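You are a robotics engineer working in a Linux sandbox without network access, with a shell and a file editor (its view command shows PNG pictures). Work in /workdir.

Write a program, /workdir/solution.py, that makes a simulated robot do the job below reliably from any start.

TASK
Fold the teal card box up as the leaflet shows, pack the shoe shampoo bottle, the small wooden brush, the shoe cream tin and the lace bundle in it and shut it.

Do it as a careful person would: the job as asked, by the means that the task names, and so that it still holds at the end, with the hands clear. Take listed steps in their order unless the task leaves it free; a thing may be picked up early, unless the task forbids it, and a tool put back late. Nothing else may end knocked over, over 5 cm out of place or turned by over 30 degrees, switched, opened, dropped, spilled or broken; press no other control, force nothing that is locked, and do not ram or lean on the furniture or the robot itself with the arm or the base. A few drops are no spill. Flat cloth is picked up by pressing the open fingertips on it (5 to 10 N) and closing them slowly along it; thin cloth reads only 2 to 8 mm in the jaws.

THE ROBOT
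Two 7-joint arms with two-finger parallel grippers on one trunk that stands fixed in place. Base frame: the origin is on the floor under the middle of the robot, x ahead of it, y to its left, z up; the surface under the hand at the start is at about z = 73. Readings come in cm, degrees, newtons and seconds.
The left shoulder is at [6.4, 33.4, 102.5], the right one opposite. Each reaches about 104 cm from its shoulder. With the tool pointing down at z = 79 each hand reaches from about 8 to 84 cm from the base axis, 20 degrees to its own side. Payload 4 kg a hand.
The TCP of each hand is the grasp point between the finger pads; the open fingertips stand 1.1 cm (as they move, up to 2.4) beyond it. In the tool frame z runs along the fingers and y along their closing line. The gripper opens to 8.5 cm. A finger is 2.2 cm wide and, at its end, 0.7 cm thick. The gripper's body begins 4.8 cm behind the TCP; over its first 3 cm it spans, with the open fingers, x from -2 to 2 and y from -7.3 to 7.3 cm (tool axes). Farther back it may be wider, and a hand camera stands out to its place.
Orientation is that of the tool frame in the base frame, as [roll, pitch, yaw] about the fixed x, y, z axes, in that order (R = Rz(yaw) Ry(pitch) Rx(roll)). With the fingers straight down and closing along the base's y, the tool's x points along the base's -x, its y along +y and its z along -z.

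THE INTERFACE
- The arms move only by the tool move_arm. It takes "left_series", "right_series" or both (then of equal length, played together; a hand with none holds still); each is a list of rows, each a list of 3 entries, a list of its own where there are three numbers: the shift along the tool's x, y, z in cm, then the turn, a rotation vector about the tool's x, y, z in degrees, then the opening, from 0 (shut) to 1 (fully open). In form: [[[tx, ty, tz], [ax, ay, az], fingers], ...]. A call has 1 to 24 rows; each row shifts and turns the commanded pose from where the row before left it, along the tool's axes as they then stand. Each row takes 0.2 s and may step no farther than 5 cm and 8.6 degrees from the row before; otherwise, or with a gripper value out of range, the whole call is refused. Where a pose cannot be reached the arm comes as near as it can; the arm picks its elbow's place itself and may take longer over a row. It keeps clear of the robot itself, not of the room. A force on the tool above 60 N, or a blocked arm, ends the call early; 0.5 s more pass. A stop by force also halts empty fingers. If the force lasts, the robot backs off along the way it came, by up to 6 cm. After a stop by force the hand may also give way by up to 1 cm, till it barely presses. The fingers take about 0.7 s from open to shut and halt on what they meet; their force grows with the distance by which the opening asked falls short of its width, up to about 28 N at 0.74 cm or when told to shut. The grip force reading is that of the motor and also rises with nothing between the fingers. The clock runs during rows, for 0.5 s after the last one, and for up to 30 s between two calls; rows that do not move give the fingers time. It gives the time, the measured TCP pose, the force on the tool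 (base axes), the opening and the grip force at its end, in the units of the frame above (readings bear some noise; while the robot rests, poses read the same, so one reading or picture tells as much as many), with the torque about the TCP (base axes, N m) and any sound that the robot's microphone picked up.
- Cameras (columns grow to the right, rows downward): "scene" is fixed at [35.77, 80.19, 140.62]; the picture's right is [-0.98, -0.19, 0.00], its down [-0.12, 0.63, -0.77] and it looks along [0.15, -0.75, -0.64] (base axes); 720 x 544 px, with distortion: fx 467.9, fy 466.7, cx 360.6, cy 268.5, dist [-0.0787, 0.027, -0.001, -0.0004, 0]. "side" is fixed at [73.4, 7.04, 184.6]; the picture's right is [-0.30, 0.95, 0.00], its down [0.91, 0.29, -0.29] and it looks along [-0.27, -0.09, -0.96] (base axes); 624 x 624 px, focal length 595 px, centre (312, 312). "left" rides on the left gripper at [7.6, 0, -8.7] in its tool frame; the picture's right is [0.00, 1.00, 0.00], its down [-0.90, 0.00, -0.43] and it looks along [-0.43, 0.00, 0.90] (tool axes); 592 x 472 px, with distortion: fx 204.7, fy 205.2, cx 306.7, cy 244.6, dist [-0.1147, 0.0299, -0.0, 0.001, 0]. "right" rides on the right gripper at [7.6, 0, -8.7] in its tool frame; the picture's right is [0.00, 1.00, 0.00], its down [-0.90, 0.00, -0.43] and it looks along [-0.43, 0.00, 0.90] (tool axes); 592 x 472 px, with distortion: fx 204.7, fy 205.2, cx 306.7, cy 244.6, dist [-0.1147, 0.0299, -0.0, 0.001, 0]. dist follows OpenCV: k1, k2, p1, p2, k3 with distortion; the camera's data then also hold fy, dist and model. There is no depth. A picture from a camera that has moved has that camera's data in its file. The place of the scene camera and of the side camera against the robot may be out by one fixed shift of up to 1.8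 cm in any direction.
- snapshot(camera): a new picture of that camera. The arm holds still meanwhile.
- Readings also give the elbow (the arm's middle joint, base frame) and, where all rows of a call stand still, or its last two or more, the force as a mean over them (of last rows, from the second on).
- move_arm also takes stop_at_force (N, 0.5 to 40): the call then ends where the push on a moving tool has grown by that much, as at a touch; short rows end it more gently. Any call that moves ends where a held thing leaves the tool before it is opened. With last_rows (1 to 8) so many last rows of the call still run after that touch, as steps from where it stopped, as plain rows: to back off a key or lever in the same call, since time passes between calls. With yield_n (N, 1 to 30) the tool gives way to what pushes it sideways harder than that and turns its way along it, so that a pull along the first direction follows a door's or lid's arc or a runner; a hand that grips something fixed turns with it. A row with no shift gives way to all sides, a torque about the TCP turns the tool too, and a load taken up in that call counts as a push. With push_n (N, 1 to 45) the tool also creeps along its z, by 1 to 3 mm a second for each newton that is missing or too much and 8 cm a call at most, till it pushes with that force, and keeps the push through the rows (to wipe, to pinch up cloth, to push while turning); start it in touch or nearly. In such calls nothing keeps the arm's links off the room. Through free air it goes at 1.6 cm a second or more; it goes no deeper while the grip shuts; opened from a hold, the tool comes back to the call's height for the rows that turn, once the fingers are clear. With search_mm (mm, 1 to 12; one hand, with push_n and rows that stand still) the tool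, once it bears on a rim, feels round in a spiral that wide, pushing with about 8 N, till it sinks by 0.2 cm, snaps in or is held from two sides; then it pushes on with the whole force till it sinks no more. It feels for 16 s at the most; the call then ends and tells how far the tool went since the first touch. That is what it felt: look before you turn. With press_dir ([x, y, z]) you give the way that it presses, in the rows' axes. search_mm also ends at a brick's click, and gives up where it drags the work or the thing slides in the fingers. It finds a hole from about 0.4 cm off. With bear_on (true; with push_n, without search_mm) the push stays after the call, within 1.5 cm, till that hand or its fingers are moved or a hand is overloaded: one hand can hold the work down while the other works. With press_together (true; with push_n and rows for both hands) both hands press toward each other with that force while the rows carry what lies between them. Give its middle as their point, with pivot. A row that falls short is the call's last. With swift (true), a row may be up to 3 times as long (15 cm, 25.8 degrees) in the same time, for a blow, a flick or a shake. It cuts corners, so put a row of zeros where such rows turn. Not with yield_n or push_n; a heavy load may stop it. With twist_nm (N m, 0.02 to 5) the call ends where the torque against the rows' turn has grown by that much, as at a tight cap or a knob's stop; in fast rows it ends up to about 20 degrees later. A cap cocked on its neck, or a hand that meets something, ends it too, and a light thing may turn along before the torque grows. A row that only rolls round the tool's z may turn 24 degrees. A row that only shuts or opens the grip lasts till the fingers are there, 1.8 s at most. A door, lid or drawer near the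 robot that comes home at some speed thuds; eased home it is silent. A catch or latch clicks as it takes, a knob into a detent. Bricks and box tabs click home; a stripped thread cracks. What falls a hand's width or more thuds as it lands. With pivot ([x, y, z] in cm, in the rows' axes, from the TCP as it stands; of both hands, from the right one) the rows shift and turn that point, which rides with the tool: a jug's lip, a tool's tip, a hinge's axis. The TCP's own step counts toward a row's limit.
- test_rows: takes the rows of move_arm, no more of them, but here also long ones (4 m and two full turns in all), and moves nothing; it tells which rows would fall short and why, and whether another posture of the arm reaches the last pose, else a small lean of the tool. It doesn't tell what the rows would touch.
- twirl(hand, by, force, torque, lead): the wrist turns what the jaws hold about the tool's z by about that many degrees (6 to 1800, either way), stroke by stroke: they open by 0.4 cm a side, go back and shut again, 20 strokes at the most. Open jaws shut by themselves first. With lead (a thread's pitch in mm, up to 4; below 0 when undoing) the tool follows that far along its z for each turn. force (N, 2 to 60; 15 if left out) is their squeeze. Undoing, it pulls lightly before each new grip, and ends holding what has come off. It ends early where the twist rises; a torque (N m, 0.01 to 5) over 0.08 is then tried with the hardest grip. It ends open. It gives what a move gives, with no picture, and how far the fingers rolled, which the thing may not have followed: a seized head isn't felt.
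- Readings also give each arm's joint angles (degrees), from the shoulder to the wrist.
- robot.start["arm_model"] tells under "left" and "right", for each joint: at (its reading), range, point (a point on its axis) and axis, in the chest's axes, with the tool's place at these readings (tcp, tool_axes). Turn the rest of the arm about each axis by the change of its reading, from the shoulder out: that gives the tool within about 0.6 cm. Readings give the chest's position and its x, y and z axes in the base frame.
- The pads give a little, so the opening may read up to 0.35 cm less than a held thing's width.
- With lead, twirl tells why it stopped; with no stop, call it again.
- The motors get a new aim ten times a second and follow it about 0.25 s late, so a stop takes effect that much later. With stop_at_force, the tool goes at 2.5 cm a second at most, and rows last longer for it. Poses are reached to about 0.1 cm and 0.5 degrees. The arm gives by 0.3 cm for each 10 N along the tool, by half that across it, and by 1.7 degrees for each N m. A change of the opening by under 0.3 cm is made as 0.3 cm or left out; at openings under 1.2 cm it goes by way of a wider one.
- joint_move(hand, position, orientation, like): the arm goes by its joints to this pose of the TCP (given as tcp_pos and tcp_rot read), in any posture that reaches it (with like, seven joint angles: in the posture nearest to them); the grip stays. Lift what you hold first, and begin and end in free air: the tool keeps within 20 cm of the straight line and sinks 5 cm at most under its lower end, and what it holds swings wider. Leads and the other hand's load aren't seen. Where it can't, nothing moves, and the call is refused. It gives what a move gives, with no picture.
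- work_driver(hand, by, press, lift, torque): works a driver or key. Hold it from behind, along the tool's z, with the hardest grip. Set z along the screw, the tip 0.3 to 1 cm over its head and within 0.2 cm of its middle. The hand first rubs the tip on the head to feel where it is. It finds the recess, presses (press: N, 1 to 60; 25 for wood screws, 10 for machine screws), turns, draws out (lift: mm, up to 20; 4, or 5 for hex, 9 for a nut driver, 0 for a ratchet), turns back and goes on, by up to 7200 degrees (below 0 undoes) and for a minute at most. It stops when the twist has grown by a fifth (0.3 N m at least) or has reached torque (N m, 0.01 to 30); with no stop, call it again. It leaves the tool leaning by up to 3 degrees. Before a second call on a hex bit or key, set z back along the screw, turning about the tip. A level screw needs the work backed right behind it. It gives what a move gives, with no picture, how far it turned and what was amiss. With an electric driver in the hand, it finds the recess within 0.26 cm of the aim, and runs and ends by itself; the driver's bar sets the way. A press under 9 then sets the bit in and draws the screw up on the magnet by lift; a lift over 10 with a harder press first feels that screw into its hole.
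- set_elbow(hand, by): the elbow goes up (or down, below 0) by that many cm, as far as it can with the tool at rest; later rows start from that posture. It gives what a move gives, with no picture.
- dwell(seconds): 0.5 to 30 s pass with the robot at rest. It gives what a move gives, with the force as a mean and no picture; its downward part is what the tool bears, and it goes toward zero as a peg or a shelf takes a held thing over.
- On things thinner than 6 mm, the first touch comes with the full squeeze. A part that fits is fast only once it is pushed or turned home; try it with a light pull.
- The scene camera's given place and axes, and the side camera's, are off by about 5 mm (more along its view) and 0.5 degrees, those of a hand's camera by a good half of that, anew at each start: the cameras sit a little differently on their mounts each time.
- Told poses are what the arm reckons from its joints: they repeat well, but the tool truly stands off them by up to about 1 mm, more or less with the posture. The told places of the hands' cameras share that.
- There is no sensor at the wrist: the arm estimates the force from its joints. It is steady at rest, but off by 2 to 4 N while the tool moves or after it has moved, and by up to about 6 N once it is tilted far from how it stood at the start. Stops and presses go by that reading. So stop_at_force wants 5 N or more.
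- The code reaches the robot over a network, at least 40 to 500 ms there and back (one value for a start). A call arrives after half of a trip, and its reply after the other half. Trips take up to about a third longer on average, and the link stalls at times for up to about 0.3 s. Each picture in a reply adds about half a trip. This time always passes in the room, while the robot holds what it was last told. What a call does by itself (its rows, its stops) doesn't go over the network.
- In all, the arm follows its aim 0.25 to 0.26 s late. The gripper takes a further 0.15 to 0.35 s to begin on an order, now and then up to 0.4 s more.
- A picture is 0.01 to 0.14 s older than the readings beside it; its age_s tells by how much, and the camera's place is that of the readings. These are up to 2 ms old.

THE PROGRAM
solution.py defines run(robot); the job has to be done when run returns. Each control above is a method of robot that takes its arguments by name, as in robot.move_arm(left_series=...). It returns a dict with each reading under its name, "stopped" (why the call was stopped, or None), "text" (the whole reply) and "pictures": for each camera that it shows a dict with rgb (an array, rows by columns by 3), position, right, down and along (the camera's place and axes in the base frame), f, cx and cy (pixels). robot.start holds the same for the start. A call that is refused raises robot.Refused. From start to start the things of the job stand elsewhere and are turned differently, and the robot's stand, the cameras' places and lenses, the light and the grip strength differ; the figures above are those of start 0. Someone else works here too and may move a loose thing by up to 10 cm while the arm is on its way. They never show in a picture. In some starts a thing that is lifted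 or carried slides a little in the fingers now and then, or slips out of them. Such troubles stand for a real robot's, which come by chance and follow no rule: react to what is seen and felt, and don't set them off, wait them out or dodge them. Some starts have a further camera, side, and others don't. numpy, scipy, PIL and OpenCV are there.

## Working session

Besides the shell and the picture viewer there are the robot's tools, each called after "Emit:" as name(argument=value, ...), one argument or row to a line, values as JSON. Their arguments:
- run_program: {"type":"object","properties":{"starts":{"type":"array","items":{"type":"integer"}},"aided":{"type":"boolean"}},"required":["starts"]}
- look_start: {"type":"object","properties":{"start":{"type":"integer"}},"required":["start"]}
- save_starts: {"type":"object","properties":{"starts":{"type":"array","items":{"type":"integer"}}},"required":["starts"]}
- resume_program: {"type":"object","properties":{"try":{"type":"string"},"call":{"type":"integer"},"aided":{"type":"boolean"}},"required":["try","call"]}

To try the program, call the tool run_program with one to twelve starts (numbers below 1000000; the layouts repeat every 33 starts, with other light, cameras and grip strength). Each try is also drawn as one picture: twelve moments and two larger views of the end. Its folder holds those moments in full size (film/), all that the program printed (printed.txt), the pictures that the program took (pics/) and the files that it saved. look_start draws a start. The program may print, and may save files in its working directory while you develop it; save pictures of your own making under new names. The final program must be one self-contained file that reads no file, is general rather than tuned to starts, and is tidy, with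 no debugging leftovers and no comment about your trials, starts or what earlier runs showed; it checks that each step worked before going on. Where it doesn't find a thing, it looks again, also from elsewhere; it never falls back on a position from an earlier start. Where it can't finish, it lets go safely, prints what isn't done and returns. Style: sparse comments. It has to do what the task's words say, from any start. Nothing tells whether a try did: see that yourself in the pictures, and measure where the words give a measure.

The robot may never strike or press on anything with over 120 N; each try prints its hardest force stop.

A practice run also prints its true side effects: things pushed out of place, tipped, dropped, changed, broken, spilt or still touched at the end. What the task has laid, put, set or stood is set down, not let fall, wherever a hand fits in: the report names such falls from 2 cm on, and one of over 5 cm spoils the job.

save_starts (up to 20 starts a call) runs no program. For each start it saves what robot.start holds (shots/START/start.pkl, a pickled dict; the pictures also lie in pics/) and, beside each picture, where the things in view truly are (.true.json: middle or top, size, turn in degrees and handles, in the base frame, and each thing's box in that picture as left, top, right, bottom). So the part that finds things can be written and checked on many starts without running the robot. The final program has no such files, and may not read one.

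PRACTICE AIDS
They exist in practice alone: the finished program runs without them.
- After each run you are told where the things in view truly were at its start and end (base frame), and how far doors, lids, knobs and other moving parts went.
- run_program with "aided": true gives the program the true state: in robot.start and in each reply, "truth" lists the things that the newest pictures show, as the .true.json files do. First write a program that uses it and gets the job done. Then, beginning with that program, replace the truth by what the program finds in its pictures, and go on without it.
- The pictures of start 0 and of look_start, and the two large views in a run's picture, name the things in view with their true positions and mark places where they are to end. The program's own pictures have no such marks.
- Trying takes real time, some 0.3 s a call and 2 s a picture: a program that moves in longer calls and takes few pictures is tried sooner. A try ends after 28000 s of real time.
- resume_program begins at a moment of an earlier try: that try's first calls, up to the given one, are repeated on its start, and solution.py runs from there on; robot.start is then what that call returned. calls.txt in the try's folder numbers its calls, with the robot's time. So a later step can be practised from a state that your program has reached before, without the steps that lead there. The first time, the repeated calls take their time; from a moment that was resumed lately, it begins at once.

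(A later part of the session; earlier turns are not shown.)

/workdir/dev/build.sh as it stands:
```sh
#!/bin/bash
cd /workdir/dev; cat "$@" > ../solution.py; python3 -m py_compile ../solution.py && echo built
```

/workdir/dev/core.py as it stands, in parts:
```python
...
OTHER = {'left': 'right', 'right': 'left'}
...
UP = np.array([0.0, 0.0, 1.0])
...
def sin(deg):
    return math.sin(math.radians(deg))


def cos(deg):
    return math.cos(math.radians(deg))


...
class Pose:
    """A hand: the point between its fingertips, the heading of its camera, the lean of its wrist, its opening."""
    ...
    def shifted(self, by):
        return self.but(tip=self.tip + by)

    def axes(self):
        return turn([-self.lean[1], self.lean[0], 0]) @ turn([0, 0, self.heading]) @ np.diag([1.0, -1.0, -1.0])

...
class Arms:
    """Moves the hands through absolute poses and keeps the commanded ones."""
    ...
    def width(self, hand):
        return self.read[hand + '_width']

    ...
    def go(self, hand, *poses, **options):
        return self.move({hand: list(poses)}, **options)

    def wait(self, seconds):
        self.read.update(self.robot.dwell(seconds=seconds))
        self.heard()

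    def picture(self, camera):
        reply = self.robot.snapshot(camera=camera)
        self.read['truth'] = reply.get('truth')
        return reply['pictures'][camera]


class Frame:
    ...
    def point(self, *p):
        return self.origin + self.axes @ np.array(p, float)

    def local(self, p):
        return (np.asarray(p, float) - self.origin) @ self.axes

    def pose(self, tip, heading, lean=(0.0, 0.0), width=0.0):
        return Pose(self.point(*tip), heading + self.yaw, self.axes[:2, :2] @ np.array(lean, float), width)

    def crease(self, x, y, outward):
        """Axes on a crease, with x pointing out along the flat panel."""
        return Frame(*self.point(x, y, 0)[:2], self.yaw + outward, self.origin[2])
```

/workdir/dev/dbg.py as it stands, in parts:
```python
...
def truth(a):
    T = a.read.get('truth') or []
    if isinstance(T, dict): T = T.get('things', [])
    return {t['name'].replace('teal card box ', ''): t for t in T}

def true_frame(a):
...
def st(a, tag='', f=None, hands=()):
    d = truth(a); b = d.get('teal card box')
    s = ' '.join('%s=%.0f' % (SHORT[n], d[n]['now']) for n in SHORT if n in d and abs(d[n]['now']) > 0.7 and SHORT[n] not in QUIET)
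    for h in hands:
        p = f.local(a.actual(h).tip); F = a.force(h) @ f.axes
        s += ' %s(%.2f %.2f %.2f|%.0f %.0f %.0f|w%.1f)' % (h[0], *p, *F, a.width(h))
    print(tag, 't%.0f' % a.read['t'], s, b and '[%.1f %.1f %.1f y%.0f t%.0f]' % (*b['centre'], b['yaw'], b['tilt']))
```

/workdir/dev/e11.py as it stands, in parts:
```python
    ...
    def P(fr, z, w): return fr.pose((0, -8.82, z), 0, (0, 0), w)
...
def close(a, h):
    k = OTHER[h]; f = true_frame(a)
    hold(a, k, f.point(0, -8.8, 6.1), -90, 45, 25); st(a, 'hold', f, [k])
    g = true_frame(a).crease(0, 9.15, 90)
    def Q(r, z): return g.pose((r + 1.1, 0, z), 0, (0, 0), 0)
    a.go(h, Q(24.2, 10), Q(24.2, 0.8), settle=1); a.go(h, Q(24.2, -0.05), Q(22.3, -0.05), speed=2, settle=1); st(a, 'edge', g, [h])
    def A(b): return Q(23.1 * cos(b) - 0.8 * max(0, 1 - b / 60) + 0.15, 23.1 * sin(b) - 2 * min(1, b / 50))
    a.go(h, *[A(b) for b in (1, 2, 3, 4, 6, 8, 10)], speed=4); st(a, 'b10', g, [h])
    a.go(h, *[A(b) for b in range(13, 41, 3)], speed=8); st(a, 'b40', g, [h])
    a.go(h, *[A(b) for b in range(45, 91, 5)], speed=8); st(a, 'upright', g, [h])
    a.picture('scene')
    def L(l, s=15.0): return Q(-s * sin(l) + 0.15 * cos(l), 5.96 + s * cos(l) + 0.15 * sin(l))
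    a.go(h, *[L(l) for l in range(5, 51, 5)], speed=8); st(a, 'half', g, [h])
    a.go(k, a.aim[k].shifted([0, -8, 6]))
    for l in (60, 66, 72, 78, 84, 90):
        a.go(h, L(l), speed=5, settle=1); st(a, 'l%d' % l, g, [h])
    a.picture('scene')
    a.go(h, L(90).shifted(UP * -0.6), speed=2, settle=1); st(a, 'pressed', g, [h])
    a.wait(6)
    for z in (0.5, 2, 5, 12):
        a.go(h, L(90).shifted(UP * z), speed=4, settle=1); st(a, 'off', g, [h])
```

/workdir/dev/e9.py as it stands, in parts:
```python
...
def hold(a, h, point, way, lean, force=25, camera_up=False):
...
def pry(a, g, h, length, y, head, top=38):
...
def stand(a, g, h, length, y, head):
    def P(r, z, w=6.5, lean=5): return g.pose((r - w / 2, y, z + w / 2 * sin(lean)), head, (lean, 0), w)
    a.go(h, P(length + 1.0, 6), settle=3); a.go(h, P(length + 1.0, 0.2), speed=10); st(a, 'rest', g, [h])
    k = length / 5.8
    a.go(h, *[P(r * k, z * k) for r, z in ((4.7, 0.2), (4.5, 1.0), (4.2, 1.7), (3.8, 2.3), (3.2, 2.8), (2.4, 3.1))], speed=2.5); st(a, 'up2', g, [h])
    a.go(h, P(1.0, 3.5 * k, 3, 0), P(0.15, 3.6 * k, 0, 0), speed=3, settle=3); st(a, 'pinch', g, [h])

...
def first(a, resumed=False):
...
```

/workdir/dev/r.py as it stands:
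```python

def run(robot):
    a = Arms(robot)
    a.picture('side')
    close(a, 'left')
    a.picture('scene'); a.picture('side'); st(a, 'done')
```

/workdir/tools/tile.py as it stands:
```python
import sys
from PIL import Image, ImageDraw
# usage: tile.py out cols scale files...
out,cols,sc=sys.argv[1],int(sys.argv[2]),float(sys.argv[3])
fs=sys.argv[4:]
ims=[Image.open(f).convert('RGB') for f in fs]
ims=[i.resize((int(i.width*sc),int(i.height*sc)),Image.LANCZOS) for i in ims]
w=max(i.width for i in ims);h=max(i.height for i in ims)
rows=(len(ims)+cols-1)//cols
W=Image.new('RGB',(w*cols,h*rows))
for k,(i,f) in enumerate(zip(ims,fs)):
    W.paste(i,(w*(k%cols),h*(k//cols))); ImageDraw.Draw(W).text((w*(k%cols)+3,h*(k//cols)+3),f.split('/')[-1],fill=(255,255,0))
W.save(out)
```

Emit:
resume_program(
  try="033_start1",
  call=229,
  aided=true,
)

```text
start 1: the program ran to its end; ended at 569 s after 28 calls; force stops 0; side effects: none; picture: runs/035_start1/film.png
truly, at the start (base frame, cm): teal card box middle [63.1, 17.9, 73.1], turned 28.0 degrees; shoe shampoo bottle middle [57.8, -14.7, 74.4], turned 73.0 degrees; teal card box inside top [63.0, 18.0, 73.3], turned 28.0 degrees; small wooden brush middle [64.1, -16.7, 74.5], turned 68.0 degrees; shoe cream tin middle [70.7, -19.0, 74.4], turned 71.0 degrees; lace bundle middle [77.3, -21.2, 74.3], turned 75.0 degrees; teal card box left back ear middle [46.0, 22.1, 73.1], turned to 0.0 degrees (shut 90.0, open 0.0); teal card box left side middle [51.6, 11.7, 73.1], turned to 0.0 degrees (shut 90.0, open 0.0); teal card box back wall middle [57.4, 28.5, 73.1], turned to -0.0 degrees (shut 90.0, open 0.0); cream goods tray middle [67.3, -17.8, 73.6], turned 71.0 degrees; teal card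 box left lid wing middle [41.2, 33.4, 73.1], turned to 0.0 degrees (shut 90.0, open 0.0); teal card box left front ear middle [57.1, 1.4, 73.1], turned to -0.0 degrees (shut 90.0, open 0.0); teal card box lid middle [51.9, 38.7, 73.1], turned to -0.0 degrees (shut 90.0, open 0.0); teal card box front wall middle [68.8, 7.2, 73.1], turned to -0.0 degrees (shut 90.0, open 0.0); teal card box right back ear middle [69.0, 34.4, 73.1], turned to 0.0 degrees (shut 90.0, open 0.0); teal card box wall top middle [70.3, 4.4, 73.1], turned to 0.0 degrees (shut 90.0, open 0.0)
truly, at the end (base frame, cm): teal card box middle [55.5, 9.4, 73.2], turned 0.0 degrees; shoe shampoo bottle middle [57.8, -14.7, 74.4], turned 73.0 degrees; teal card box inside top [55.5, 9.5, 73.4], turned 0.0 degrees; small wooden brush middle [64.1, -16.7, 74.5], turned 68.0 degrees; shoe cream tin middle [70.7, -19.0, 74.4], turned 71.0 degrees; lace bundle middle [77.3, -21.2, 74.3], turned 75.0 degrees; teal card box wall top middle [55.5, 0.5, 79.0], turned to 85.0 degrees (shut 90.0, open 0.0); teal card box front wall middle [55.5, 0.2, 76.1], turned to 89.5 degrees (shut 90.0, open 0.0); teal card box inner wall middle [55.5, 0.9, 76.2], turned to 94.3 degrees (shut 90.0, open 0.0); teal card box left front ear middle [48.2, 0.5, 76.1], turned to 89.6 degrees (shut 90.0, open 0.0); cream goods tray middle [67.3, -17.8, 73.6], turned 71.0 degrees; teal card box left side middle [45.3, 9.3, 76.1], turned to 89.1 degrees (shut 90.0, open 0.0); teal card box right side middle [65.7, 9.4, 76.1], turned to 89.1 degrees (shut 90.0, open 0.0); teal card box left back ear middle [48.2, 18.5, 76.3], turned to 84.2 degrees (shut 90.0, open 0.0); teal card box right back ear middle [62.8, 18.5, 76.3],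 turned to 83.7 degrees (shut 90.0, open 0.0); teal card box back wall middle [55.5, 21.4, 73.2], turned to -2.0 degrees (shut 90.0, open 0.0)
truly, parts that move: teal card box left back ear turns from 90 (shut) to 0 (open) degrees: 0 at the start, 0 to 84.2 on the way, 84.2 at the end; teal card box left side turns from 90 (shut) to 0 (open) degrees: 0 at the start, 0 to 89.1 on the way, 89.1 at the end; teal card box back wall turns from 90 (shut) to 0 (open) degrees: -0 at the start, -2 to -0 on the way, -2 at the end; teal card box left lid wing turns from 90 (shut) to 0 (open) degrees: 0 at the start, 0 to 95.3 on the way, 95.3 at the end; teal card box left front ear turns from 90 (shut) to 0 (open) degrees: -0 at the start, -0 to 90.1 on the way, 89.6 at the end; teal card box lid turns from 90 (shut) to 0 (open) degrees: -0 at the start, -0 to 38.3 on the way, 38.3 at the end; teal card box front wall turns from 90 (shut) to 0 (open) degrees: -0 at the start, -0 to 90.4 on the way, 89.5 at the end; teal card box right back ear turns from 90 (shut) to 0 (open) degrees: 0 at the start, 0 to 83.7 on the way, 83.7 at the end
hold t522 lw=95 rw=95 FL=102 r(0.22 -8.97 6.13|-3 -6 20|w0.0) [55.4 7.1 73.1 y0 t0]
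edge t529 lw=95 rw=95 FL=102 l(24.31 0.03 0.03|14 -1 0|w0.0) [55.4 7.1 73.1 y0 t0]
b10 t531 LID=7 lw=95 rw=95 FL=102 l(23.98 0.06 3.58|8 -1 1|w0.0) [55.4 7.1 73.1 y0 t0]
b40 t534 LID=38 lw=95 rw=95 FL=102 l(18.96 0.06 13.30|5 -2 2|w0.0) [55.4 7.1 73.1 y0 t0]
upright t538 BW=-2 l(1.26 0.12 21.08|1 -1 0|w0.0) [55.5 9.4 73.2 y0 t0]
half t542 BW=-2 l(-10.32 0.21 15.80|1 -0 1|w0.0) [55.5 9.4 73.2 y0 t0]
l60 t546 BW=-2 l(-11.80 0.17 13.65|-1 -2 2|w0.0) [55.5 9.4 73.2 y0 t0]
l66 t547 BW=-2 l(-12.49 0.25 12.25|0 -1 2|w0.0) [55.5 9.4 73.2 y0 t0]
l72 t549 BW=-2 l(-13.13 0.15 10.80|1 -0 1|w0.0) [55.5 9.4 73.2 y0 t0]
l78 t550 BW=-2 l(-13.49 0.21 9.23|0 0 1|w0.0) [55.5 9.4 73.2 y0 t0]
l84 t551 BW=-2 l(-13.74 0.31 7.76|1 -2 1|w0.0) [55.5 9.4 73.2 y0 t0]
l90 t553 BW=-2 l(-13.91 0.26 6.20|1 -1 1|w0.0) [55.5 9.4 73.2 y0 t0]
pressed t554 BW=-2 l(-13.90 0.26 5.57|1 -1 -0|w0.0) [55.5 9.4 73.2 y0 t0]
off t563 BW=-2 l(-13.85 0.21 6.69|0 -2 -1|w0.0) [55.5 9.4 73.2 y0 t0]
off t564 BW=-2 l(-13.88 0.23 8.23|0 -0 0|w0.0) [55.5 9.4 73.2 y0 t0]
off t566 BW=-2 l(-13.91 0.21 11.22|1 -1 -2|w0.0) [55.5 9.4 73.2 y0 t0]
off t569 BW=-2 l(-13.87 0.22 18.23|-0 -1 0|w0.0) [55.5 9.4 73.2 y0 t0]
done t569 BW=-2 [55.5 9.4 73.2 y0 t0]
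```

```bash
cd /workdir
python3 - <<'E'
s=open('dev/e11.py').read()
i=s.index("    def Q(r, z): return g.pose((r + 1.1"); j=s.index("    a.picture('scene')\n    def L(")
s=s[:i]+'''    def P(b, w, t=3.3):
        psi = 102 + b - min(b / 4, 14)
        return g.pose((23.1 * cos(b) + t * cos(psi), 0, 0.15 + 23.1 * sin(b) + t * sin(psi)), -90, (90 - psi, 0), w)
    a.go(h, P(0, 4, 10), P(0, 4)); a.go(h, P(0, 0), settle=4); st(a, 'pinch', g, [h])
    a.go(h, *[P(b, 0) for b in range(4, 69, 4)], speed=8); a.picture('scene'); st(a, 'raised', g, [h]); a.wait(5)
    a.go(h, *[P(b, 0) for b in range(64, 31, -4)], speed=8); st(a, 'eased', g, [h])
    a.go(h, P(32, 5), settle=3); a.go(h, P(32, 5, 10)); a.picture('scene'); st(a, 'free', g, [h])
    def Q(r, z): return g.pose((r + 1.1, 0, z), 0, (0, 0), 0)
    a.go(h, Q(20, 28), Q(23.5, 24), Q(23.5, 6.5))
    def A(b): return Q(23.1 * cos(b) + 0.15, 23.1 * sin(b) - 2.5)
    a.go(h, *[A(b) for b in range(25, 51, 5)], speed=8); a.picture('scene'); st(a, 'b50', g, [h])
    a.go(h, *[A(b) for b in range(55, 91, 5)], speed=8); a.picture('scene'); st(a, 'upright', g, [h])
'''+s[j:]
open('dev/e11.py','w').write(s)
E
dev/build.sh core.py dbg.py e9.py e10.py e11.py r.py
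```

```text
built
```

Emit:
resume_program(
  try="033_start1",
  call=229,
  aided=true,
)

```text
start 1: the program ran to its end; ended at 590 s after 38 calls; force stops 0; side effects: none; picture: runs/036_start1/film.png
truly, at the start (base frame, cm): teal card box middle [63.1, 17.9, 73.1], turned 28.0 degrees; shoe shampoo bottle middle [57.8, -14.7, 74.4], turned 73.0 degrees; teal card box inside top [63.0, 18.0, 73.3], turned 28.0 degrees; small wooden brush middle [64.1, -16.7, 74.5], turned 68.0 degrees; shoe cream tin middle [70.7, -19.0, 74.4], turned 71.0 degrees; lace bundle middle [77.3, -21.2, 74.3], turned 75.0 degrees; teal card box left back ear middle [46.0, 22.1, 73.1], turned to 0.0 degrees (shut 90.0, open 0.0); teal card box left side middle [51.6, 11.7, 73.1], turned to 0.0 degrees (shut 90.0, open 0.0); teal card box back wall middle [57.4, 28.5, 73.1], turned to -0.0 degrees (shut 90.0, open 0.0); cream goods tray middle [67.3, -17.8, 73.6], turned 71.0 degrees; teal card box left lid wing middle [41.2, 33.4, 73.1], turned to 0.0 degrees (shut 90.0, open 0.0); teal card box left front ear middle [57.1, 1.4, 73.1], turned to -0.0 degrees (shut 90.0, open 0.0); teal card box lid middle [51.9, 38.7, 73.1], turned to -0.0 degrees (shut 90.0, open 0.0); teal card box front wall middle [68.8, 7.2, 73.1], turned to -0.0 degrees (shut 90.0, open 0.0); teal card box right back ear middle [69.0, 34.4, 73.1], turned to 0.0 degrees (shut 90.0, open 0.0); teal card box wall top middle [70.3, 4.4, 73.1], turned to 0.0 degrees (shut 90.0, open 0.0)
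truly, at the end (base frame, cm): teal card box middle [55.1, 1.8, 73.1], turned -3.0 degrees; shoe shampoo bottle middle [57.8, -14.8, 74.4], turned 74.0 degrees; teal card box inside top [55.1, 1.9, 73.3], turned -3.0 degrees; small wooden brush middle [64.1, -16.8, 74.5], turned 69.0 degrees; shoe cream tin middle [70.7, -19.0, 74.4], turned 72.0 degrees; lace bundle middle [77.3, -21.2, 74.3], turned 76.0 degrees; teal card box wall top middle [54.7, -7.1, 79.0], turned to 84.1 degrees (shut 90.0, open 0.0); teal card box lid flap middle [54.9, -3.6, 86.9], turned to 97.9 degrees (shut 90.0, open 0.0); teal card box lid middle [55.2, 4.6, 84.0], turned to 60.6 degrees (shut 90.0, open 0.0); teal card box front wall middle [54.7, -7.4, 76.1], turned to 89.5 degrees (shut 90.0, open 0.0); teal card box inner wall middle [54.7, -6.7, 76.2], turned to 95.2 degrees (shut 90.0, open 0.0); teal card box left front ear middle [47.5, -6.8, 76.1], turned to 89.6 degrees (shut 90.0, open 0.0); teal card box right lid wing middle [64.6, 2.5, 82.4], turned to 95.2 degrees (shut 90.0, open 0.0); teal card box left lid wing middle [45.7, 3.4, 82.4], turned to 95.1 degrees (shut 90.0, open 0.0); cream goods tray middle [67.3, -17.9, 73.6], turned 72.0 degrees; teal card box right side middle [65.3, 1.3, 76.1], turned to 89.5 degrees (shut 90.0, open 0.0)
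truly, parts that move: teal card box left back ear turns from 90 (shut) to 0 (open) degrees: 0 at the start, 0 to 90 on the way, 90 at the end; teal card box left side turns from 90 (shut) to 0 (open) degrees: 0 at the start, 0 to 89.5 on the way, 89.5 at the end; teal card box back wall turns from 90 (shut) to 0 (open) degrees: -0 at the start, -0 to 90.4 on the way, 85.1 at the end; teal card box left lid wing turns from 90 (shut) to 0 (open) degrees: 0 at the start, 0 to 95.3 on the way, 95.1 at the end; teal card box left front ear turns from 90 (shut) to 0 (open) degrees: -0 at the start, -0 to 90.1 on the way, 89.6 at the end; teal card box lid turns from 90 (shut) to 0 (open) degrees: -0 at the start, -0 to 92 on the way, 60.6 at the end; teal card box front wall turns from 90 (shut) to 0 (open) degrees: -0 at the start, -0 to 90.4 on the way, 89.5 at the end; teal card box right back ear turns from 90 (shut) to 0 (open) degrees: 0 at the start, 0 to 83.7 on the way, 83.7 at the end
hold t522 lw=95 rw=95 FL=102 r(0.22 -8.97 6.13|-3 -6 20|w0.0) [55.4 7.1 73.1 y0 t0]
pinch t526 lw=95 rw=95 FL=105 l(22.94 0.08 3.56|7 0 0|w0.3) [55.4 7.9 73.1 y0 t0]
raised t534 LID=26 lw=95 rw=95 FL=80 l(5.73 0.20 22.92|2 -3 0|w0.3) [55.3 8.2 73.2 y1 t0]
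eased t544 LID=19 lw=95 rw=95 FL=91 l(17.96 0.08 15.26|4 -0 4|w0.3) [55.3 8.1 73.2 y0 t0]
free t548 LID=9 lw=95 rw=95 FL=97 l(13.75 0.14 20.51|-0 0 -0|w5.0) [55.3 8.5 73.1 y0 t0]
b50 t556 LID=17 lw=95 rw=95 FL=97 l(16.14 0.10 15.23|1 -2 0|w0.0) [55.2 8.5 73.3 y0 t1]
upright t560 LID=23 lw=95 rw=95 FL=97 l(1.26 0.20 20.53|1 0 -0|w0.0) [55.2 8.8 73.8 y0 t4]
half t564 LID=52 lw=95 rw=95 FL=97 l(-10.23 0.20 15.66|2 -0 3|w0.0) [55.1 9.3 74.8 y1 t10]
l60 t567 BW=90 LID=45 lw=95 rw=95 FL=97 l(-11.75 0.25 13.59|0 -2 2|w0.0) [55.1 1.8 73.1 y-3 t0]
l66 t568 BW=90 LID=53 lw=95 rw=95 FL=97 l(-12.57 0.27 12.20|0 -2 3|w0.0) [55.1 1.8 73.1 y-3 t0]
l72 t569 BW=90 LID=62 lw=95 rw=95 FL=97 l(-13.09 0.24 10.75|0 -1 3|w0.0) [55.1 1.8 73.1 y-3 t0]
l78 t571 BW=90 LID=71 lw=95 rw=95 FL=97 l(-13.47 0.31 9.25|0 -2 2|w0.0) [55.1 1.8 73.1 y-3 t0]
l84 t572 BW=90 LID=80 lw=95 rw=95 FL=98 l(-13.74 0.28 7.70|-0 -1 2|w0.0) [55.1 1.8 73.1 y-3 t0]
l90 t574 BW=90 LID=89 lw=95 rw=95 FL=98 l(-13.84 0.25 6.20|0 -1 2|w0.0) [55.1 1.8 73.1 y-3 t0]
pressed t575 BW=90 LID=92 lw=95 rw=95 FL=98 l(-13.82 0.25 5.80|0 1 5|w0.0) [55.1 1.8 73.1 y-3 t0]
off t583 BW=90 LID=87 lw=95 rw=95 FL=98 l(-13.79 0.27 6.63|1 -1 -1|w0.0) [55.1 1.8 73.1 y-3 t0]
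off t585 BW=87 LID=81 lw=95 rw=95 FL=98 l(-13.87 0.23 8.16|-1 -1 -1|w0.0) [55.1 1.8 73.1 y-3 t0]
off t586 BW=85 LID=68 lw=95 rw=95 FL=98 l(-13.85 0.22 11.13|1 -1 -1|w0.0) [55.1 1.8 73.1 y-3 t0]
off t589 LID=61 lw=95 rw=95 FL=98 l(-13.83 0.22 18.11|1 0 1|w0.0) [55.1 1.8 73.1 y-3 t0]
done t589 LID=61 lw=95 rw=95 FL=98 [55.1 1.8 73.1 y-3 t0]
```

```bash
cd /workdir
grep -n -E "45[3-9]\.|46[0-3]\." runs/033_start1/calls.txt
cat > dev/e12.py <<'E'

def raise_lid(a, h):
    k = OTHER[h]; f = true_frame(a)
    g = f.crease(0, 32.25, 90)
    a.go(h, g.pose((6.5, 0, 14), -90))
    hold(a, k, f.point(0, 23.5, 0), -90, 38, 32); st(a, 'hold', f, [k])
    pry(a, g, h, 5.35, 0, -90)
    g = true_frame(a).crease(0, 32.25, 90)
    stand(a, g, h, 5.35, 0, -90)
    a.go(k, a.aim[k].shifted(UP * 12))
    hold(a, k, true_frame(a).point(0, 1, 0), -90, 30, 25)
    g = true_frame(a).crease(0, 9.15, 90)
    def P(b, w, t=3.3):
        psi = 90 + max(0, b - 45)
        return g.pose((23.1 * cos(b) + t * cos(psi), 0, 0.15 + 23.1 * sin(b) + t * sin(psi)), -90, (90 - psi, 0), w)
    a.go(h, *[P(b, 0) for b in range(4, 93, 4)], speed=8); a.picture('scene'); st(a, 'raised', g, [h]); a.wait(5)
    a.go(h, *[P(b, 0) for b in range(88, 47, -4)], speed=8); st(a, 'eased', g, [h])
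    a.go(h, P(48, 5), settle=3); a.go(h, P(48, 5, 10)); st(a, 'free', g, [h])
    a.go(k, a.aim[k].shifted(UP * 12), a.aim[k].shifted([0, -15, 14])); a.picture('scene'); st(a, 'free', g, [h])

def shut(a, h):
    k = OTHER[h]; f = true_frame(a)
    g = f.crease(0, 9.15, 90); e = f.crease(0, -9.16, -90)
    def S(r, z, lean, w=8.0): return g.pose((r - w / 2 * cos(lean), 0, z + w / 2 * sin(lean)), -90, (lean, 0), w)
    def K(r, z, lean): return e.pose((r + 1.1 * cos(lean), 0, z - 1.1 * sin(lean)), 0, (lean, 0), 0)
    a.go(k, K(2, 12, 35), K(2, 5, 35), K(0.2, 5, 35))
    a.go(h, S(26, 24, 30), S(24, 5.5, 65)); st(a, 'behind', g, [h, k])
    for r, z, lean in ((10, 5.5, 65), (3.4, 5.5, 65), (1.5, 4.8, 65), (0.15, 3.5, 65), (0.15, 3.5, 55), (0.15, 3.5, 43)):
        a.go(h, S(r, z, lean), speed=5, settle=1); a.picture('scene'); st(a, 'push', g, [h, k])
    a.go(k, K(5, 5, 35), K(6, 9, 8)); st(a, 'off', g, [h, k])
    for r, z in ((2.3, 9.2), (1.2, 8.3), (0, 7.2), (-1.3, 6.9)):
        a.go(k, K(r, z, 8), speed=3, settle=1); st(a, 'flap', e, [k])
    a.picture('scene')
    for lean in (37, 31):
        a.go(h, S(0.15, 3.5, lean), speed=3, settle=1); st(a, 'down', g, [h, k])
    a.go(k, K(3, 7.5, 8), speed=4); st(a, 'off', g, [h, k])
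    a.go(h, S(0.15, 3.5, 24), speed=3, settle=1); st(a, 'down', g, [h, k])
    a.go(h, S(2, 9, 24), S(6, 16, 24)); a.picture('scene'); st(a, 'let go', g, [h, k])
    a.go(k, K(3, 12, 0), K(-4, 12, 0), K(-4, 5.7, 0), speed=6, settle=1); st(a, 'pressed', e, [k]); a.wait(4)
    a.go(k, K(-4, 7, 0), speed=2); a.go(k, K(-4, 16, 0)); a.picture('scene'); st(a, 'shut', e, [k]); a.wait(20)
E
cat > dev/r.py <<'E'

def run(robot):
    a = Arms(robot)
    a.picture('side')
    raise_lid(a, 'left')
    shut(a, 'left')
    a.picture('scene'); a.picture('side'); st(a, 'done')
E
dev/build.sh core.py dbg.py e9.py e10.py e11.py e12.py r.py
```

```text
201:201 454.7 s move_arm
202:202 456.4 s move_arm
203:203 460.5 s move_arm
204:204 462.4 s move_arm
built
```

Emit:
resume_program(
  try="033_start1",
  call=202,
  aided=true,
)

```text
start 1: the program ran to its end; ended at 603 s after 64 calls; force stops 2, the hardest at 65 N; side effects: care box lid is still touched; picture: runs/037_start1/film.png
truly, at the start (base frame, cm): teal card box middle [63.1, 17.9, 73.1], turned 28.0 degrees; shoe shampoo bottle middle [57.8, -14.7, 74.4], turned 73.0 degrees; teal card box inside top [63.0, 18.0, 73.3], turned 28.0 degrees; small wooden brush middle [64.1, -16.7, 74.5], turned 68.0 degrees; shoe cream tin middle [70.7, -19.0, 74.4], turned 71.0 degrees; lace bundle middle [77.3, -21.2, 74.3], turned 75.0 degrees; teal card box left back ear middle [46.0, 22.1, 73.1], turned to 0.0 degrees (shut 90.0, open 0.0); teal card box left side middle [51.6, 11.7, 73.1], turned to 0.0 degrees (shut 90.0, open 0.0); teal card box back wall middle [57.4, 28.5, 73.1], turned to -0.0 degrees (shut 90.0, open 0.0); cream goods tray middle [67.3, -17.8, 73.6], turned 71.0 degrees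; teal card box left lid wing middle [41.2, 33.4, 73.1], turned to 0.0 degrees (shut 90.0, open 0.0); teal card box left front ear middle [57.1, 1.4, 73.1], turned to -0.0 degrees (shut 90.0, open 0.0); teal card box lid middle [51.9, 38.7, 73.1], turned to -0.0 degrees (shut 90.0, open 0.0); teal card box front wall middle [68.8, 7.2, 73.1], turned to -0.0 degrees (shut 90.0, open 0.0); teal card box right back ear middle [69.0, 34.4, 73.1], turned to 0.0 degrees (shut 90.0, open 0.0); teal card box wall top middle [70.3, 4.4, 73.1], turned to 0.0 degrees (shut 90.0, open 0.0)
truly, at the end (base frame, cm): teal card box middle [55.4, 1.8, 73.7], turned 0.0 degrees; shoe shampoo bottle middle [57.1, -18.9, 74.4], turned 72.0 degrees; teal card box inside top [55.4, 1.9, 73.9], turned 0.0 degrees; small wooden brush middle [63.4, -19.2, 74.5], turned 71.0 degrees; shoe cream tin middle [70.1, -21.1, 74.4], turned 75.0 degrees; lace bundle middle [76.8, -22.9, 74.3], turned 78.0 degrees; teal card box lid flap middle [55.5, 22.3, 94.3], turned to 92.4 degrees (shut 90.0, open 0.0); teal card box lid middle [55.5, 18.5, 86.3], turned to -22.6 degrees (shut 90.0, open 0.0); teal card box left lid wing middle [46.0, 17.1, 88.0], turned to 95.2 degrees (shut 90.0, open 0.0); teal card box right lid wing middle [65.0, 17.0, 88.0], turned to 95.3 degrees (shut 90.0, open 0.0); teal card box wall top middle [55.3, -7.4, 79.0], turned to 84.2 degrees (shut 90.0, open 0.0); teal card box back wall middle [55.4, 11.8, 77.1], turned to 67.5 degrees (shut 90.0, open 0.0); teal card box inner wall middle [55.3, -6.9, 76.2], turned to 95.0 degrees (shut 90.0, open 0.0); teal card box front wall middle [55.3, -7.6, 76.1], turned to 89.5 degrees (shut 90.0, open 0.0); teal card box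 right side middle [65.6, 1.5, 76.6], turned to 88.9 degrees (shut 90.0, open 0.0); teal card box left side middle [45.2, 1.6, 76.6], turned to 88.9 degrees (shut 90.0, open 0.0)
truly, parts that move: teal card box left back ear turns from 90 (shut) to 0 (open) degrees: 0 at the start, 0 to 94.4 on the way, 94.4 at the end; teal card box left side turns from 90 (shut) to 0 (open) degrees: 0 at the start, 0 to 89.1 on the way, 88.9 at the end; teal card box back wall turns from 90 (shut) to 0 (open) degrees: -0 at the start, -0.2 to 92 on the way, 67.5 at the end; teal card box left lid wing turns from 90 (shut) to 0 (open) degrees: 0 at the start, -0.3 to 160.4 on the way, 95.2 at the end; teal card box left front ear turns from 90 (shut) to 0 (open) degrees: -0 at the start, -0 to -0 on the way, -0 at the end; teal card box lid turns from 90 (shut) to 0 (open) degrees: -0 at the start, -81.4 to 0.1 on the way, -22.6 at the end; teal card box front wall turns from 90 (shut) to 0 (open) degrees: -0 at the start, -0 to 90.5 on the way, 89.5 at the end; teal card box right back ear turns from 90 (shut) to 0 (open) degrees: 0 at the start, 0 to 89.3 on the way, 87.9 at the end
force on the tool passed its limit at 65 N (the readings are from after the stop); the commanded pose is now the measured one
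push t536 BW=32 lw=95 rw=95 FL=111 l(7.23 -1.13 9.77|6 3 2|w8.1) r(-25.61 -2.32 4.91|-3 -2 1|w0.0) [57.4 0.9 73.8 y2 t4]
push t539 BW=92 LID=-81 lw=95 rw=95 FL=143 l(1.01 -0.71 7.15|40 3 5|w8.3) r(-28.35 -3.16 5.03|-34 -3 5|w0.0) [57.9 -2.0 73.9 y4 t5]
push t541 BW=92 LID=-79 lw=95 rw=95 FL=151 l(0.78 -0.87 6.97|44 3 7|w8.3) r(-28.57 -3.19 5.04|-37 -3 6|w0.0) [57.9 -2.2 73.9 y4 t5]
push t543 BW=92 LID=-75 lw=95 rw=95 FL=160 l(0.52 -1.01 6.70|45 1 9|w8.3) r(-29.00 -3.28 5.07|-42 -2 7|w0.0) [58.0 -2.7 73.9 y4 t5]
off t545 BW=91 LID=-60 lw=95 rw=95 FL=156 l(-2.28 -0.20 6.44|12 -2 2|w8.3) r(-31.73 -1.81 9.81|-10 -1 3|w0.0) [56.8 -6.6 76.1 y2 t19]
flap t547 BW=91 LID=-58 lw=95 rw=95 FL=156 r(12.13 2.53 10.32|33 1 13|w0.0) [57.4 -5.5 76.4 y3 t21]
  ! 549 stopped in row 4 (right hand): the arm was blocked; the commanded pose is now the measured one
flap t549 BW=90 LID=-63 lw=95 rw=95 FL=139 r(12.58 2.60 9.09|3 1 2|w0.0) [57.4 -5.4 75.7 y3 t16]
  ! 553 stopped in row 16 (right hand): the arm was blocked; the commanded pose is now the measured one
flap t553 BW=91 LID=-68 lw=95 rw=95 FL=136 r(10.79 1.64 7.82|2 0 1|w0.0) [56.7 -3.1 75.0 y1 t12]
  ! 557 stopped in row 16 (right hand): the arm was blocked; the commanded pose is now the measured one
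flap t557 BW=90 LID=-71 lw=95 rw=95 FL=130 r(8.93 1.34 6.98|1 -0 -1|w0.0) [56.5 -1.0 74.6 y0 t9]
down t559 BW=90 LID=-69 lw=95 rw=95 FL=133 l(3.16 -1.46 6.44|9 1 3|w8.1) r(-27.51 -1.40 7.01|-5 1 -0|w0.0) [56.6 -1.2 74.6 y0 t9]
down t560 BW=90 LID=-68 lw=95 rw=95 FL=138 l(3.17 -1.45 6.07|10 2 4|w8.1) r(-27.75 -1.43 7.06|-9 1 0|w0.0) [56.6 -1.5 74.6 y0 t9]
off t563 BW=91 LID=-66 lw=95 rw=95 FL=142 l(4.71 -1.91 6.43|29 -1 8|w8.3) r(-25.81 -0.72 7.53|-33 -4 4|w0.0) [56.2 0.2 74.9 y-2 t11]
down t565 BW=91 LID=-64 lw=95 rw=95 FL=145 l(4.76 -2.00 6.73|35 4 19|w8.4) r(-25.93 -0.66 7.34|-32 -4 2|w0.0) [56.2 0.1 74.8 y-2 t11]
  ! 566 stopped in row 3 (left hand): the held thing left the tool; the commanded pose is now the measured one
let go t568 LID=-23 lw=95 rw=95 FL=92 l(2.17 0.09 17.51|-0 -0 0|w8.0) r(-22.66 -0.12 7.45|-1 -1 0|w0.0) [55.4 1.9 73.7 y0 t3]
pressed t573 BW=68 LID=-23 lw=95 rw=95 FL=92 r(-2.57 0.14 5.79|1 1 1|w0.0) [55.4 1.8 73.7 y0 t4]
shut t581 BW=68 LID=-23 lw=95 rw=95 FL=92 r(-2.73 0.10 15.99|-0 1 1|w0.0) [55.4 1.8 73.7 y0 t4]
done t602 BW=68 LID=-23 lw=95 rw=95 FL=92 [55.4 1.8 73.7 y0 t4]
```

```bash
cd /workdir && cut -c1-170 runs/037_start1/printed.txt | sed 's/lw=95 rw=95//' | head -14; python3 tools/tile.py view/a.png 4 0.55 runs/037_start1/pics/*_scene.png
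```

```text
hold t466  r(0.24 23.91 0.93|-5 -8 26|w0.0) [55.2 7.3 73.1 y0 t0]
edge t473  FL=4 l(5.60 -0.03 0.38|20 -1 0|w0.0) [55.2 7.2 73.2 y0 t0]
up t476  FL=46 l(4.06 -0.02 3.54|15 1 9|w0.0) [55.2 7.2 73.2 y0 t0]
rest t481  FL=19 l(3.14 0.06 0.47|-1 -1 1|w6.5) [55.3 7.3 73.2 y0 t0]
up2 t484  FL=61 l(-0.88 0.06 3.29|4 1 1|w6.6) [55.3 7.3 73.2 y0 t0]
pinch t487  FL=89 l(0.08 0.04 3.43|-1 -2 4|w0.3) [55.3 7.3 73.2 y0 t0]
raised t505 BW=86 FL=42 l(-3.21 0.09 25.40|1 -3 1|w0.3) [55.4 7.6 73.1 y0 t0]
eased t516 BW=47 FL=45 l(15.32 0.00 20.66|1 -2 4|w0.3) [55.4 7.6 73.1 y0 t0]
free t519 BW=34 FL=46 l(14.91 -0.02 27.31|0 -0 -0|w5.0) [55.4 7.6 73.1 y0 t0]
free t522  FL=46 l(14.92 0.04 27.12|0 -1 1|w5.0) [55.4 7.5 73.1 y0 t0]
behind t527 LID=-2  FL=46 l(22.45 0.03 9.04|1 0 -1|w8.0) r(-19.43 -0.03 4.23|0 -2 0|w0.0) [55.4 7.6 73.7 y0 t4]
push t531 BW=30  FL=128 l(11.18 -0.43 9.66|39 3 20|w8.1) r(-21.71 -0.79 4.51|-27 -3 8|w0.0) [56.1 4.8 73.6 y0 t3]
  ! 533 stopped in row 4 (left hand): the force on the tool passed its limit at 62 N (the readings are from after the stop); the commanded pose is now the measured one
push t533 BW=30  FL=106 l(10.37 -0.65 9.89|6 2 3|w8.0) r(-22.60 -1.18 4.58|-5 -1 2|w0.0) [56.4 4.0 73.6 y0 t3]
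```

View /workdir/view/a.png

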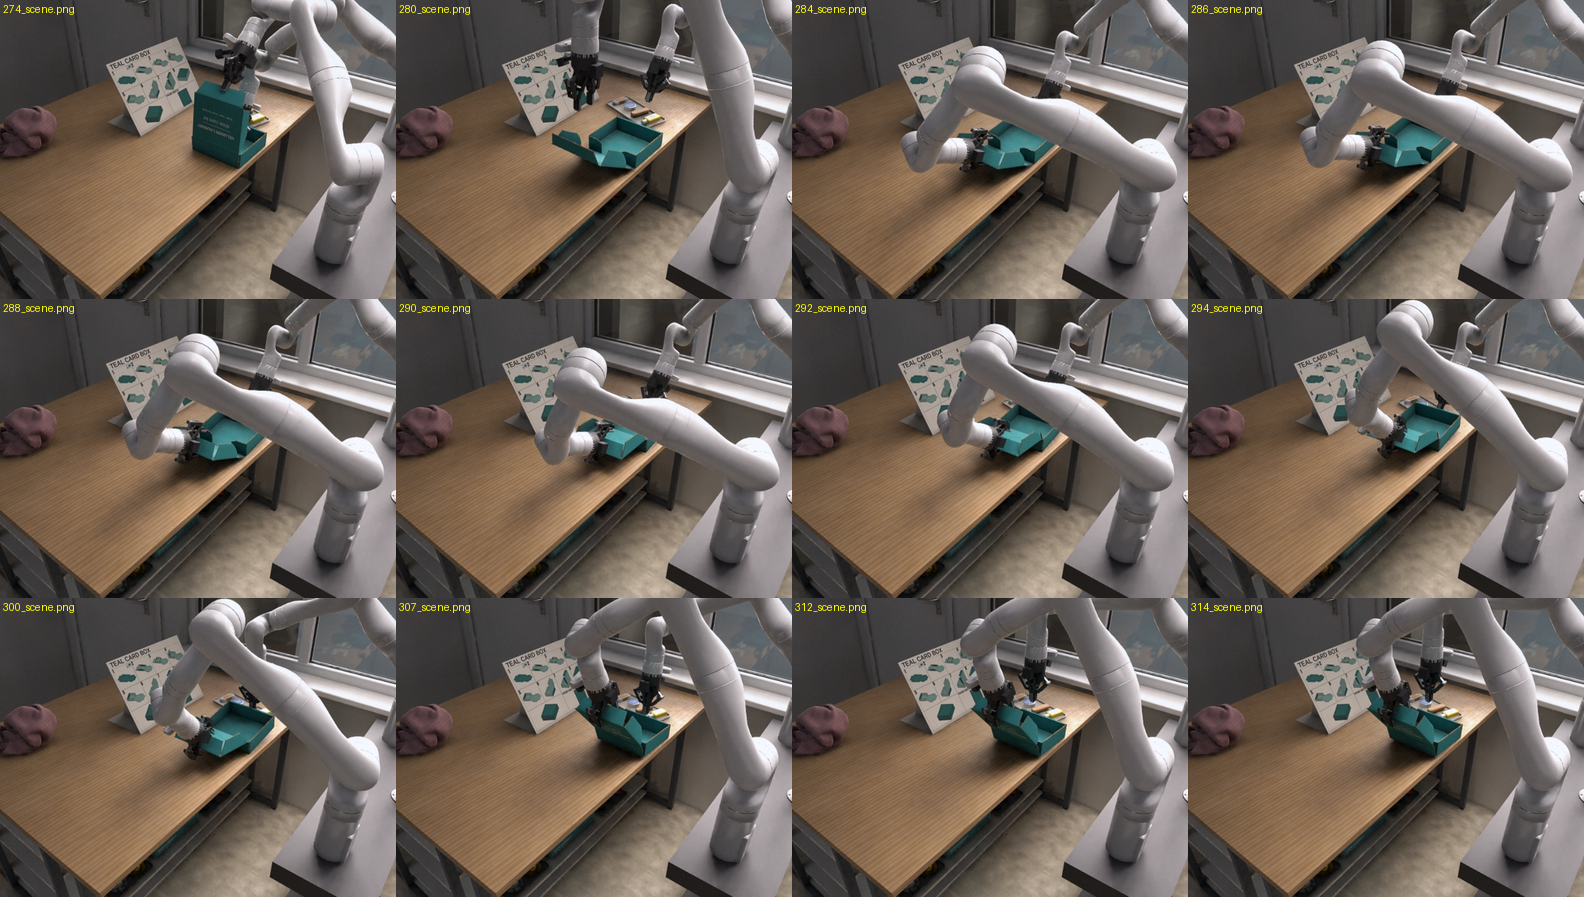

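```bash
cd /workdir
grep -n -E " 52[0-4]\.| 519\." runs/037_start1/calls.txt
python3 - <<'E'
s=open('dev/e12.py').read()
s=s.replace('''    a.go(h, S(26, 24, 30), S(24, 5.5, 65)); st(a, 'behind', g, [h, k])
''','''    def Q(r, z): return g.pose((r + 1.1, 0, z), 0, (0, 0), 0)
    def A(b): return Q(23.1 * cos(b) + 0.15, 23.1 * sin(b) - 2.5)
    def L(l, s): return Q(-s * sin(l) + 0.15 * cos(l), 5.96 + s * cos(l) + 0.15 * sin(l))
    a.go(h, Q(20, 28), Q(23.5, 24), Q(23.5, 7))
    a.go(h, *[A(b) for b in range(25, 91, 5)], speed=8); a.picture('scene'); st(a, 'upright', g, [h])
    a.go(h, *[L(l, 14.6 - l / 15) for l in range(5, 61, 5)], speed=8); a.picture('scene'); st(a, 'half', g, [h]); a.wait(3)
    a.go(h, *[L(l, 11) for l in range(50, -1, -10)], Q(12, 19), speed=8); a.picture('scene'); st(a, 'rest', g, [h])
    a.go(h, S(14, 12, 40), S(13, 5.5, 60)); st(a, 'behind', g, [h, k])
''')
s=s.replace("((10, 5.5, 65), (3.4, 5.5, 65), (1.5, 4.8, 65), (0.15, 3.5, 65), (0.15, 3.5, 55), (0.15, 3.5, 43))","((4.0, 5.5, 60), (1.5, 4.5, 60), (0.15, 3.5, 55), (0.15, 3.5, 43))")
s=s.replace("K(2, 12, 35), K(2, 5, 35), K(0.2, 5, 35)","K(2, 12, 45), K(2, 5, 45), K(0.2, 5, 45)").replace("K(5, 5, 35)","K(5, 5, 45)")
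s=s.replace("speed=5, settle=1); a.picture('scene'); st(a, 'push'","speed=5, settle=1); st(a, 'push'")
s+='''
GOODS = (('shoe shampoo bottle', 3.8, -5.6, -2.3, 12), ('small wooden brush', 3.2, 5.8, -2.3, -12), ('lace bundle', 2.8, 0.2, -2.7, 0), ('shoe cream tin', 5.4, 0, 4.6, 0))

def pack(a):
    h = 'right'
    for name, w, x, y, lean in GOODS:
        a.picture('side'); t = truth(a).get(name)
        if t is None:
            a.picture('scene'); t = truth(a)[name]
        f = true_frame(a)
        def P(z, width): return Pose((*t['centre'][:2], 73.4 + z), t['yaw'], (0, 0), width)
        a.go(h, P(10, w + 1.8), P(0.7, w + 1.8), settle=1); a.go(h, P(0.7, w - 0.8), settle=4)
        print(name, a.width(h), a.read['right_finger_force'])
        def D(z, width): return f.pose((x + 0.7 * sin(lean), y, 0.3 + z + 0.7 * cos(lean) + w / 2 * sin(abs(lean))), 90, (lean, 0), width)
        a.go(h, P(9, w - 0.8), D(8.5, w - 0.8), D(1, w - 0.8)); a.go(h, D(-0.05, w - 0.8), speed=3, settle=1); st(a, 'set', f, [h])
        a.go(h, D(0, w + 0.9), settle=3); a.go(h, D(0, w + 0.9).shifted(D(0, 0).axes()[:, 2] * -9))
        a.picture('right'); t = truth(a).get(name)
        if t: print('  at', f.local(t['centre']).round(1), t['yaw'], t['tilt'])
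'''
open('dev/e12.py','w').write(s)
E
cat > dev/r.py <<'E'

def run(robot):
    a = Arms(robot)
    a.picture('side')
    a.go('left', Pose((45, 45, 102), 0))
    pack(a)
    a.go('right', Pose((50, -15, 92), -90)); a.picture('side')
    shut(a, 'left')
    a.picture('scene'); a.picture('side'); st(a, 'done')
E
dev/build.sh core.py dbg.py e9.py e10.py e11.py e12.py r.py
```

```text
230:230 521.7 s move_arm
231:231 521.9 s snapshot
232:232 524.4 s move_arm
built
```

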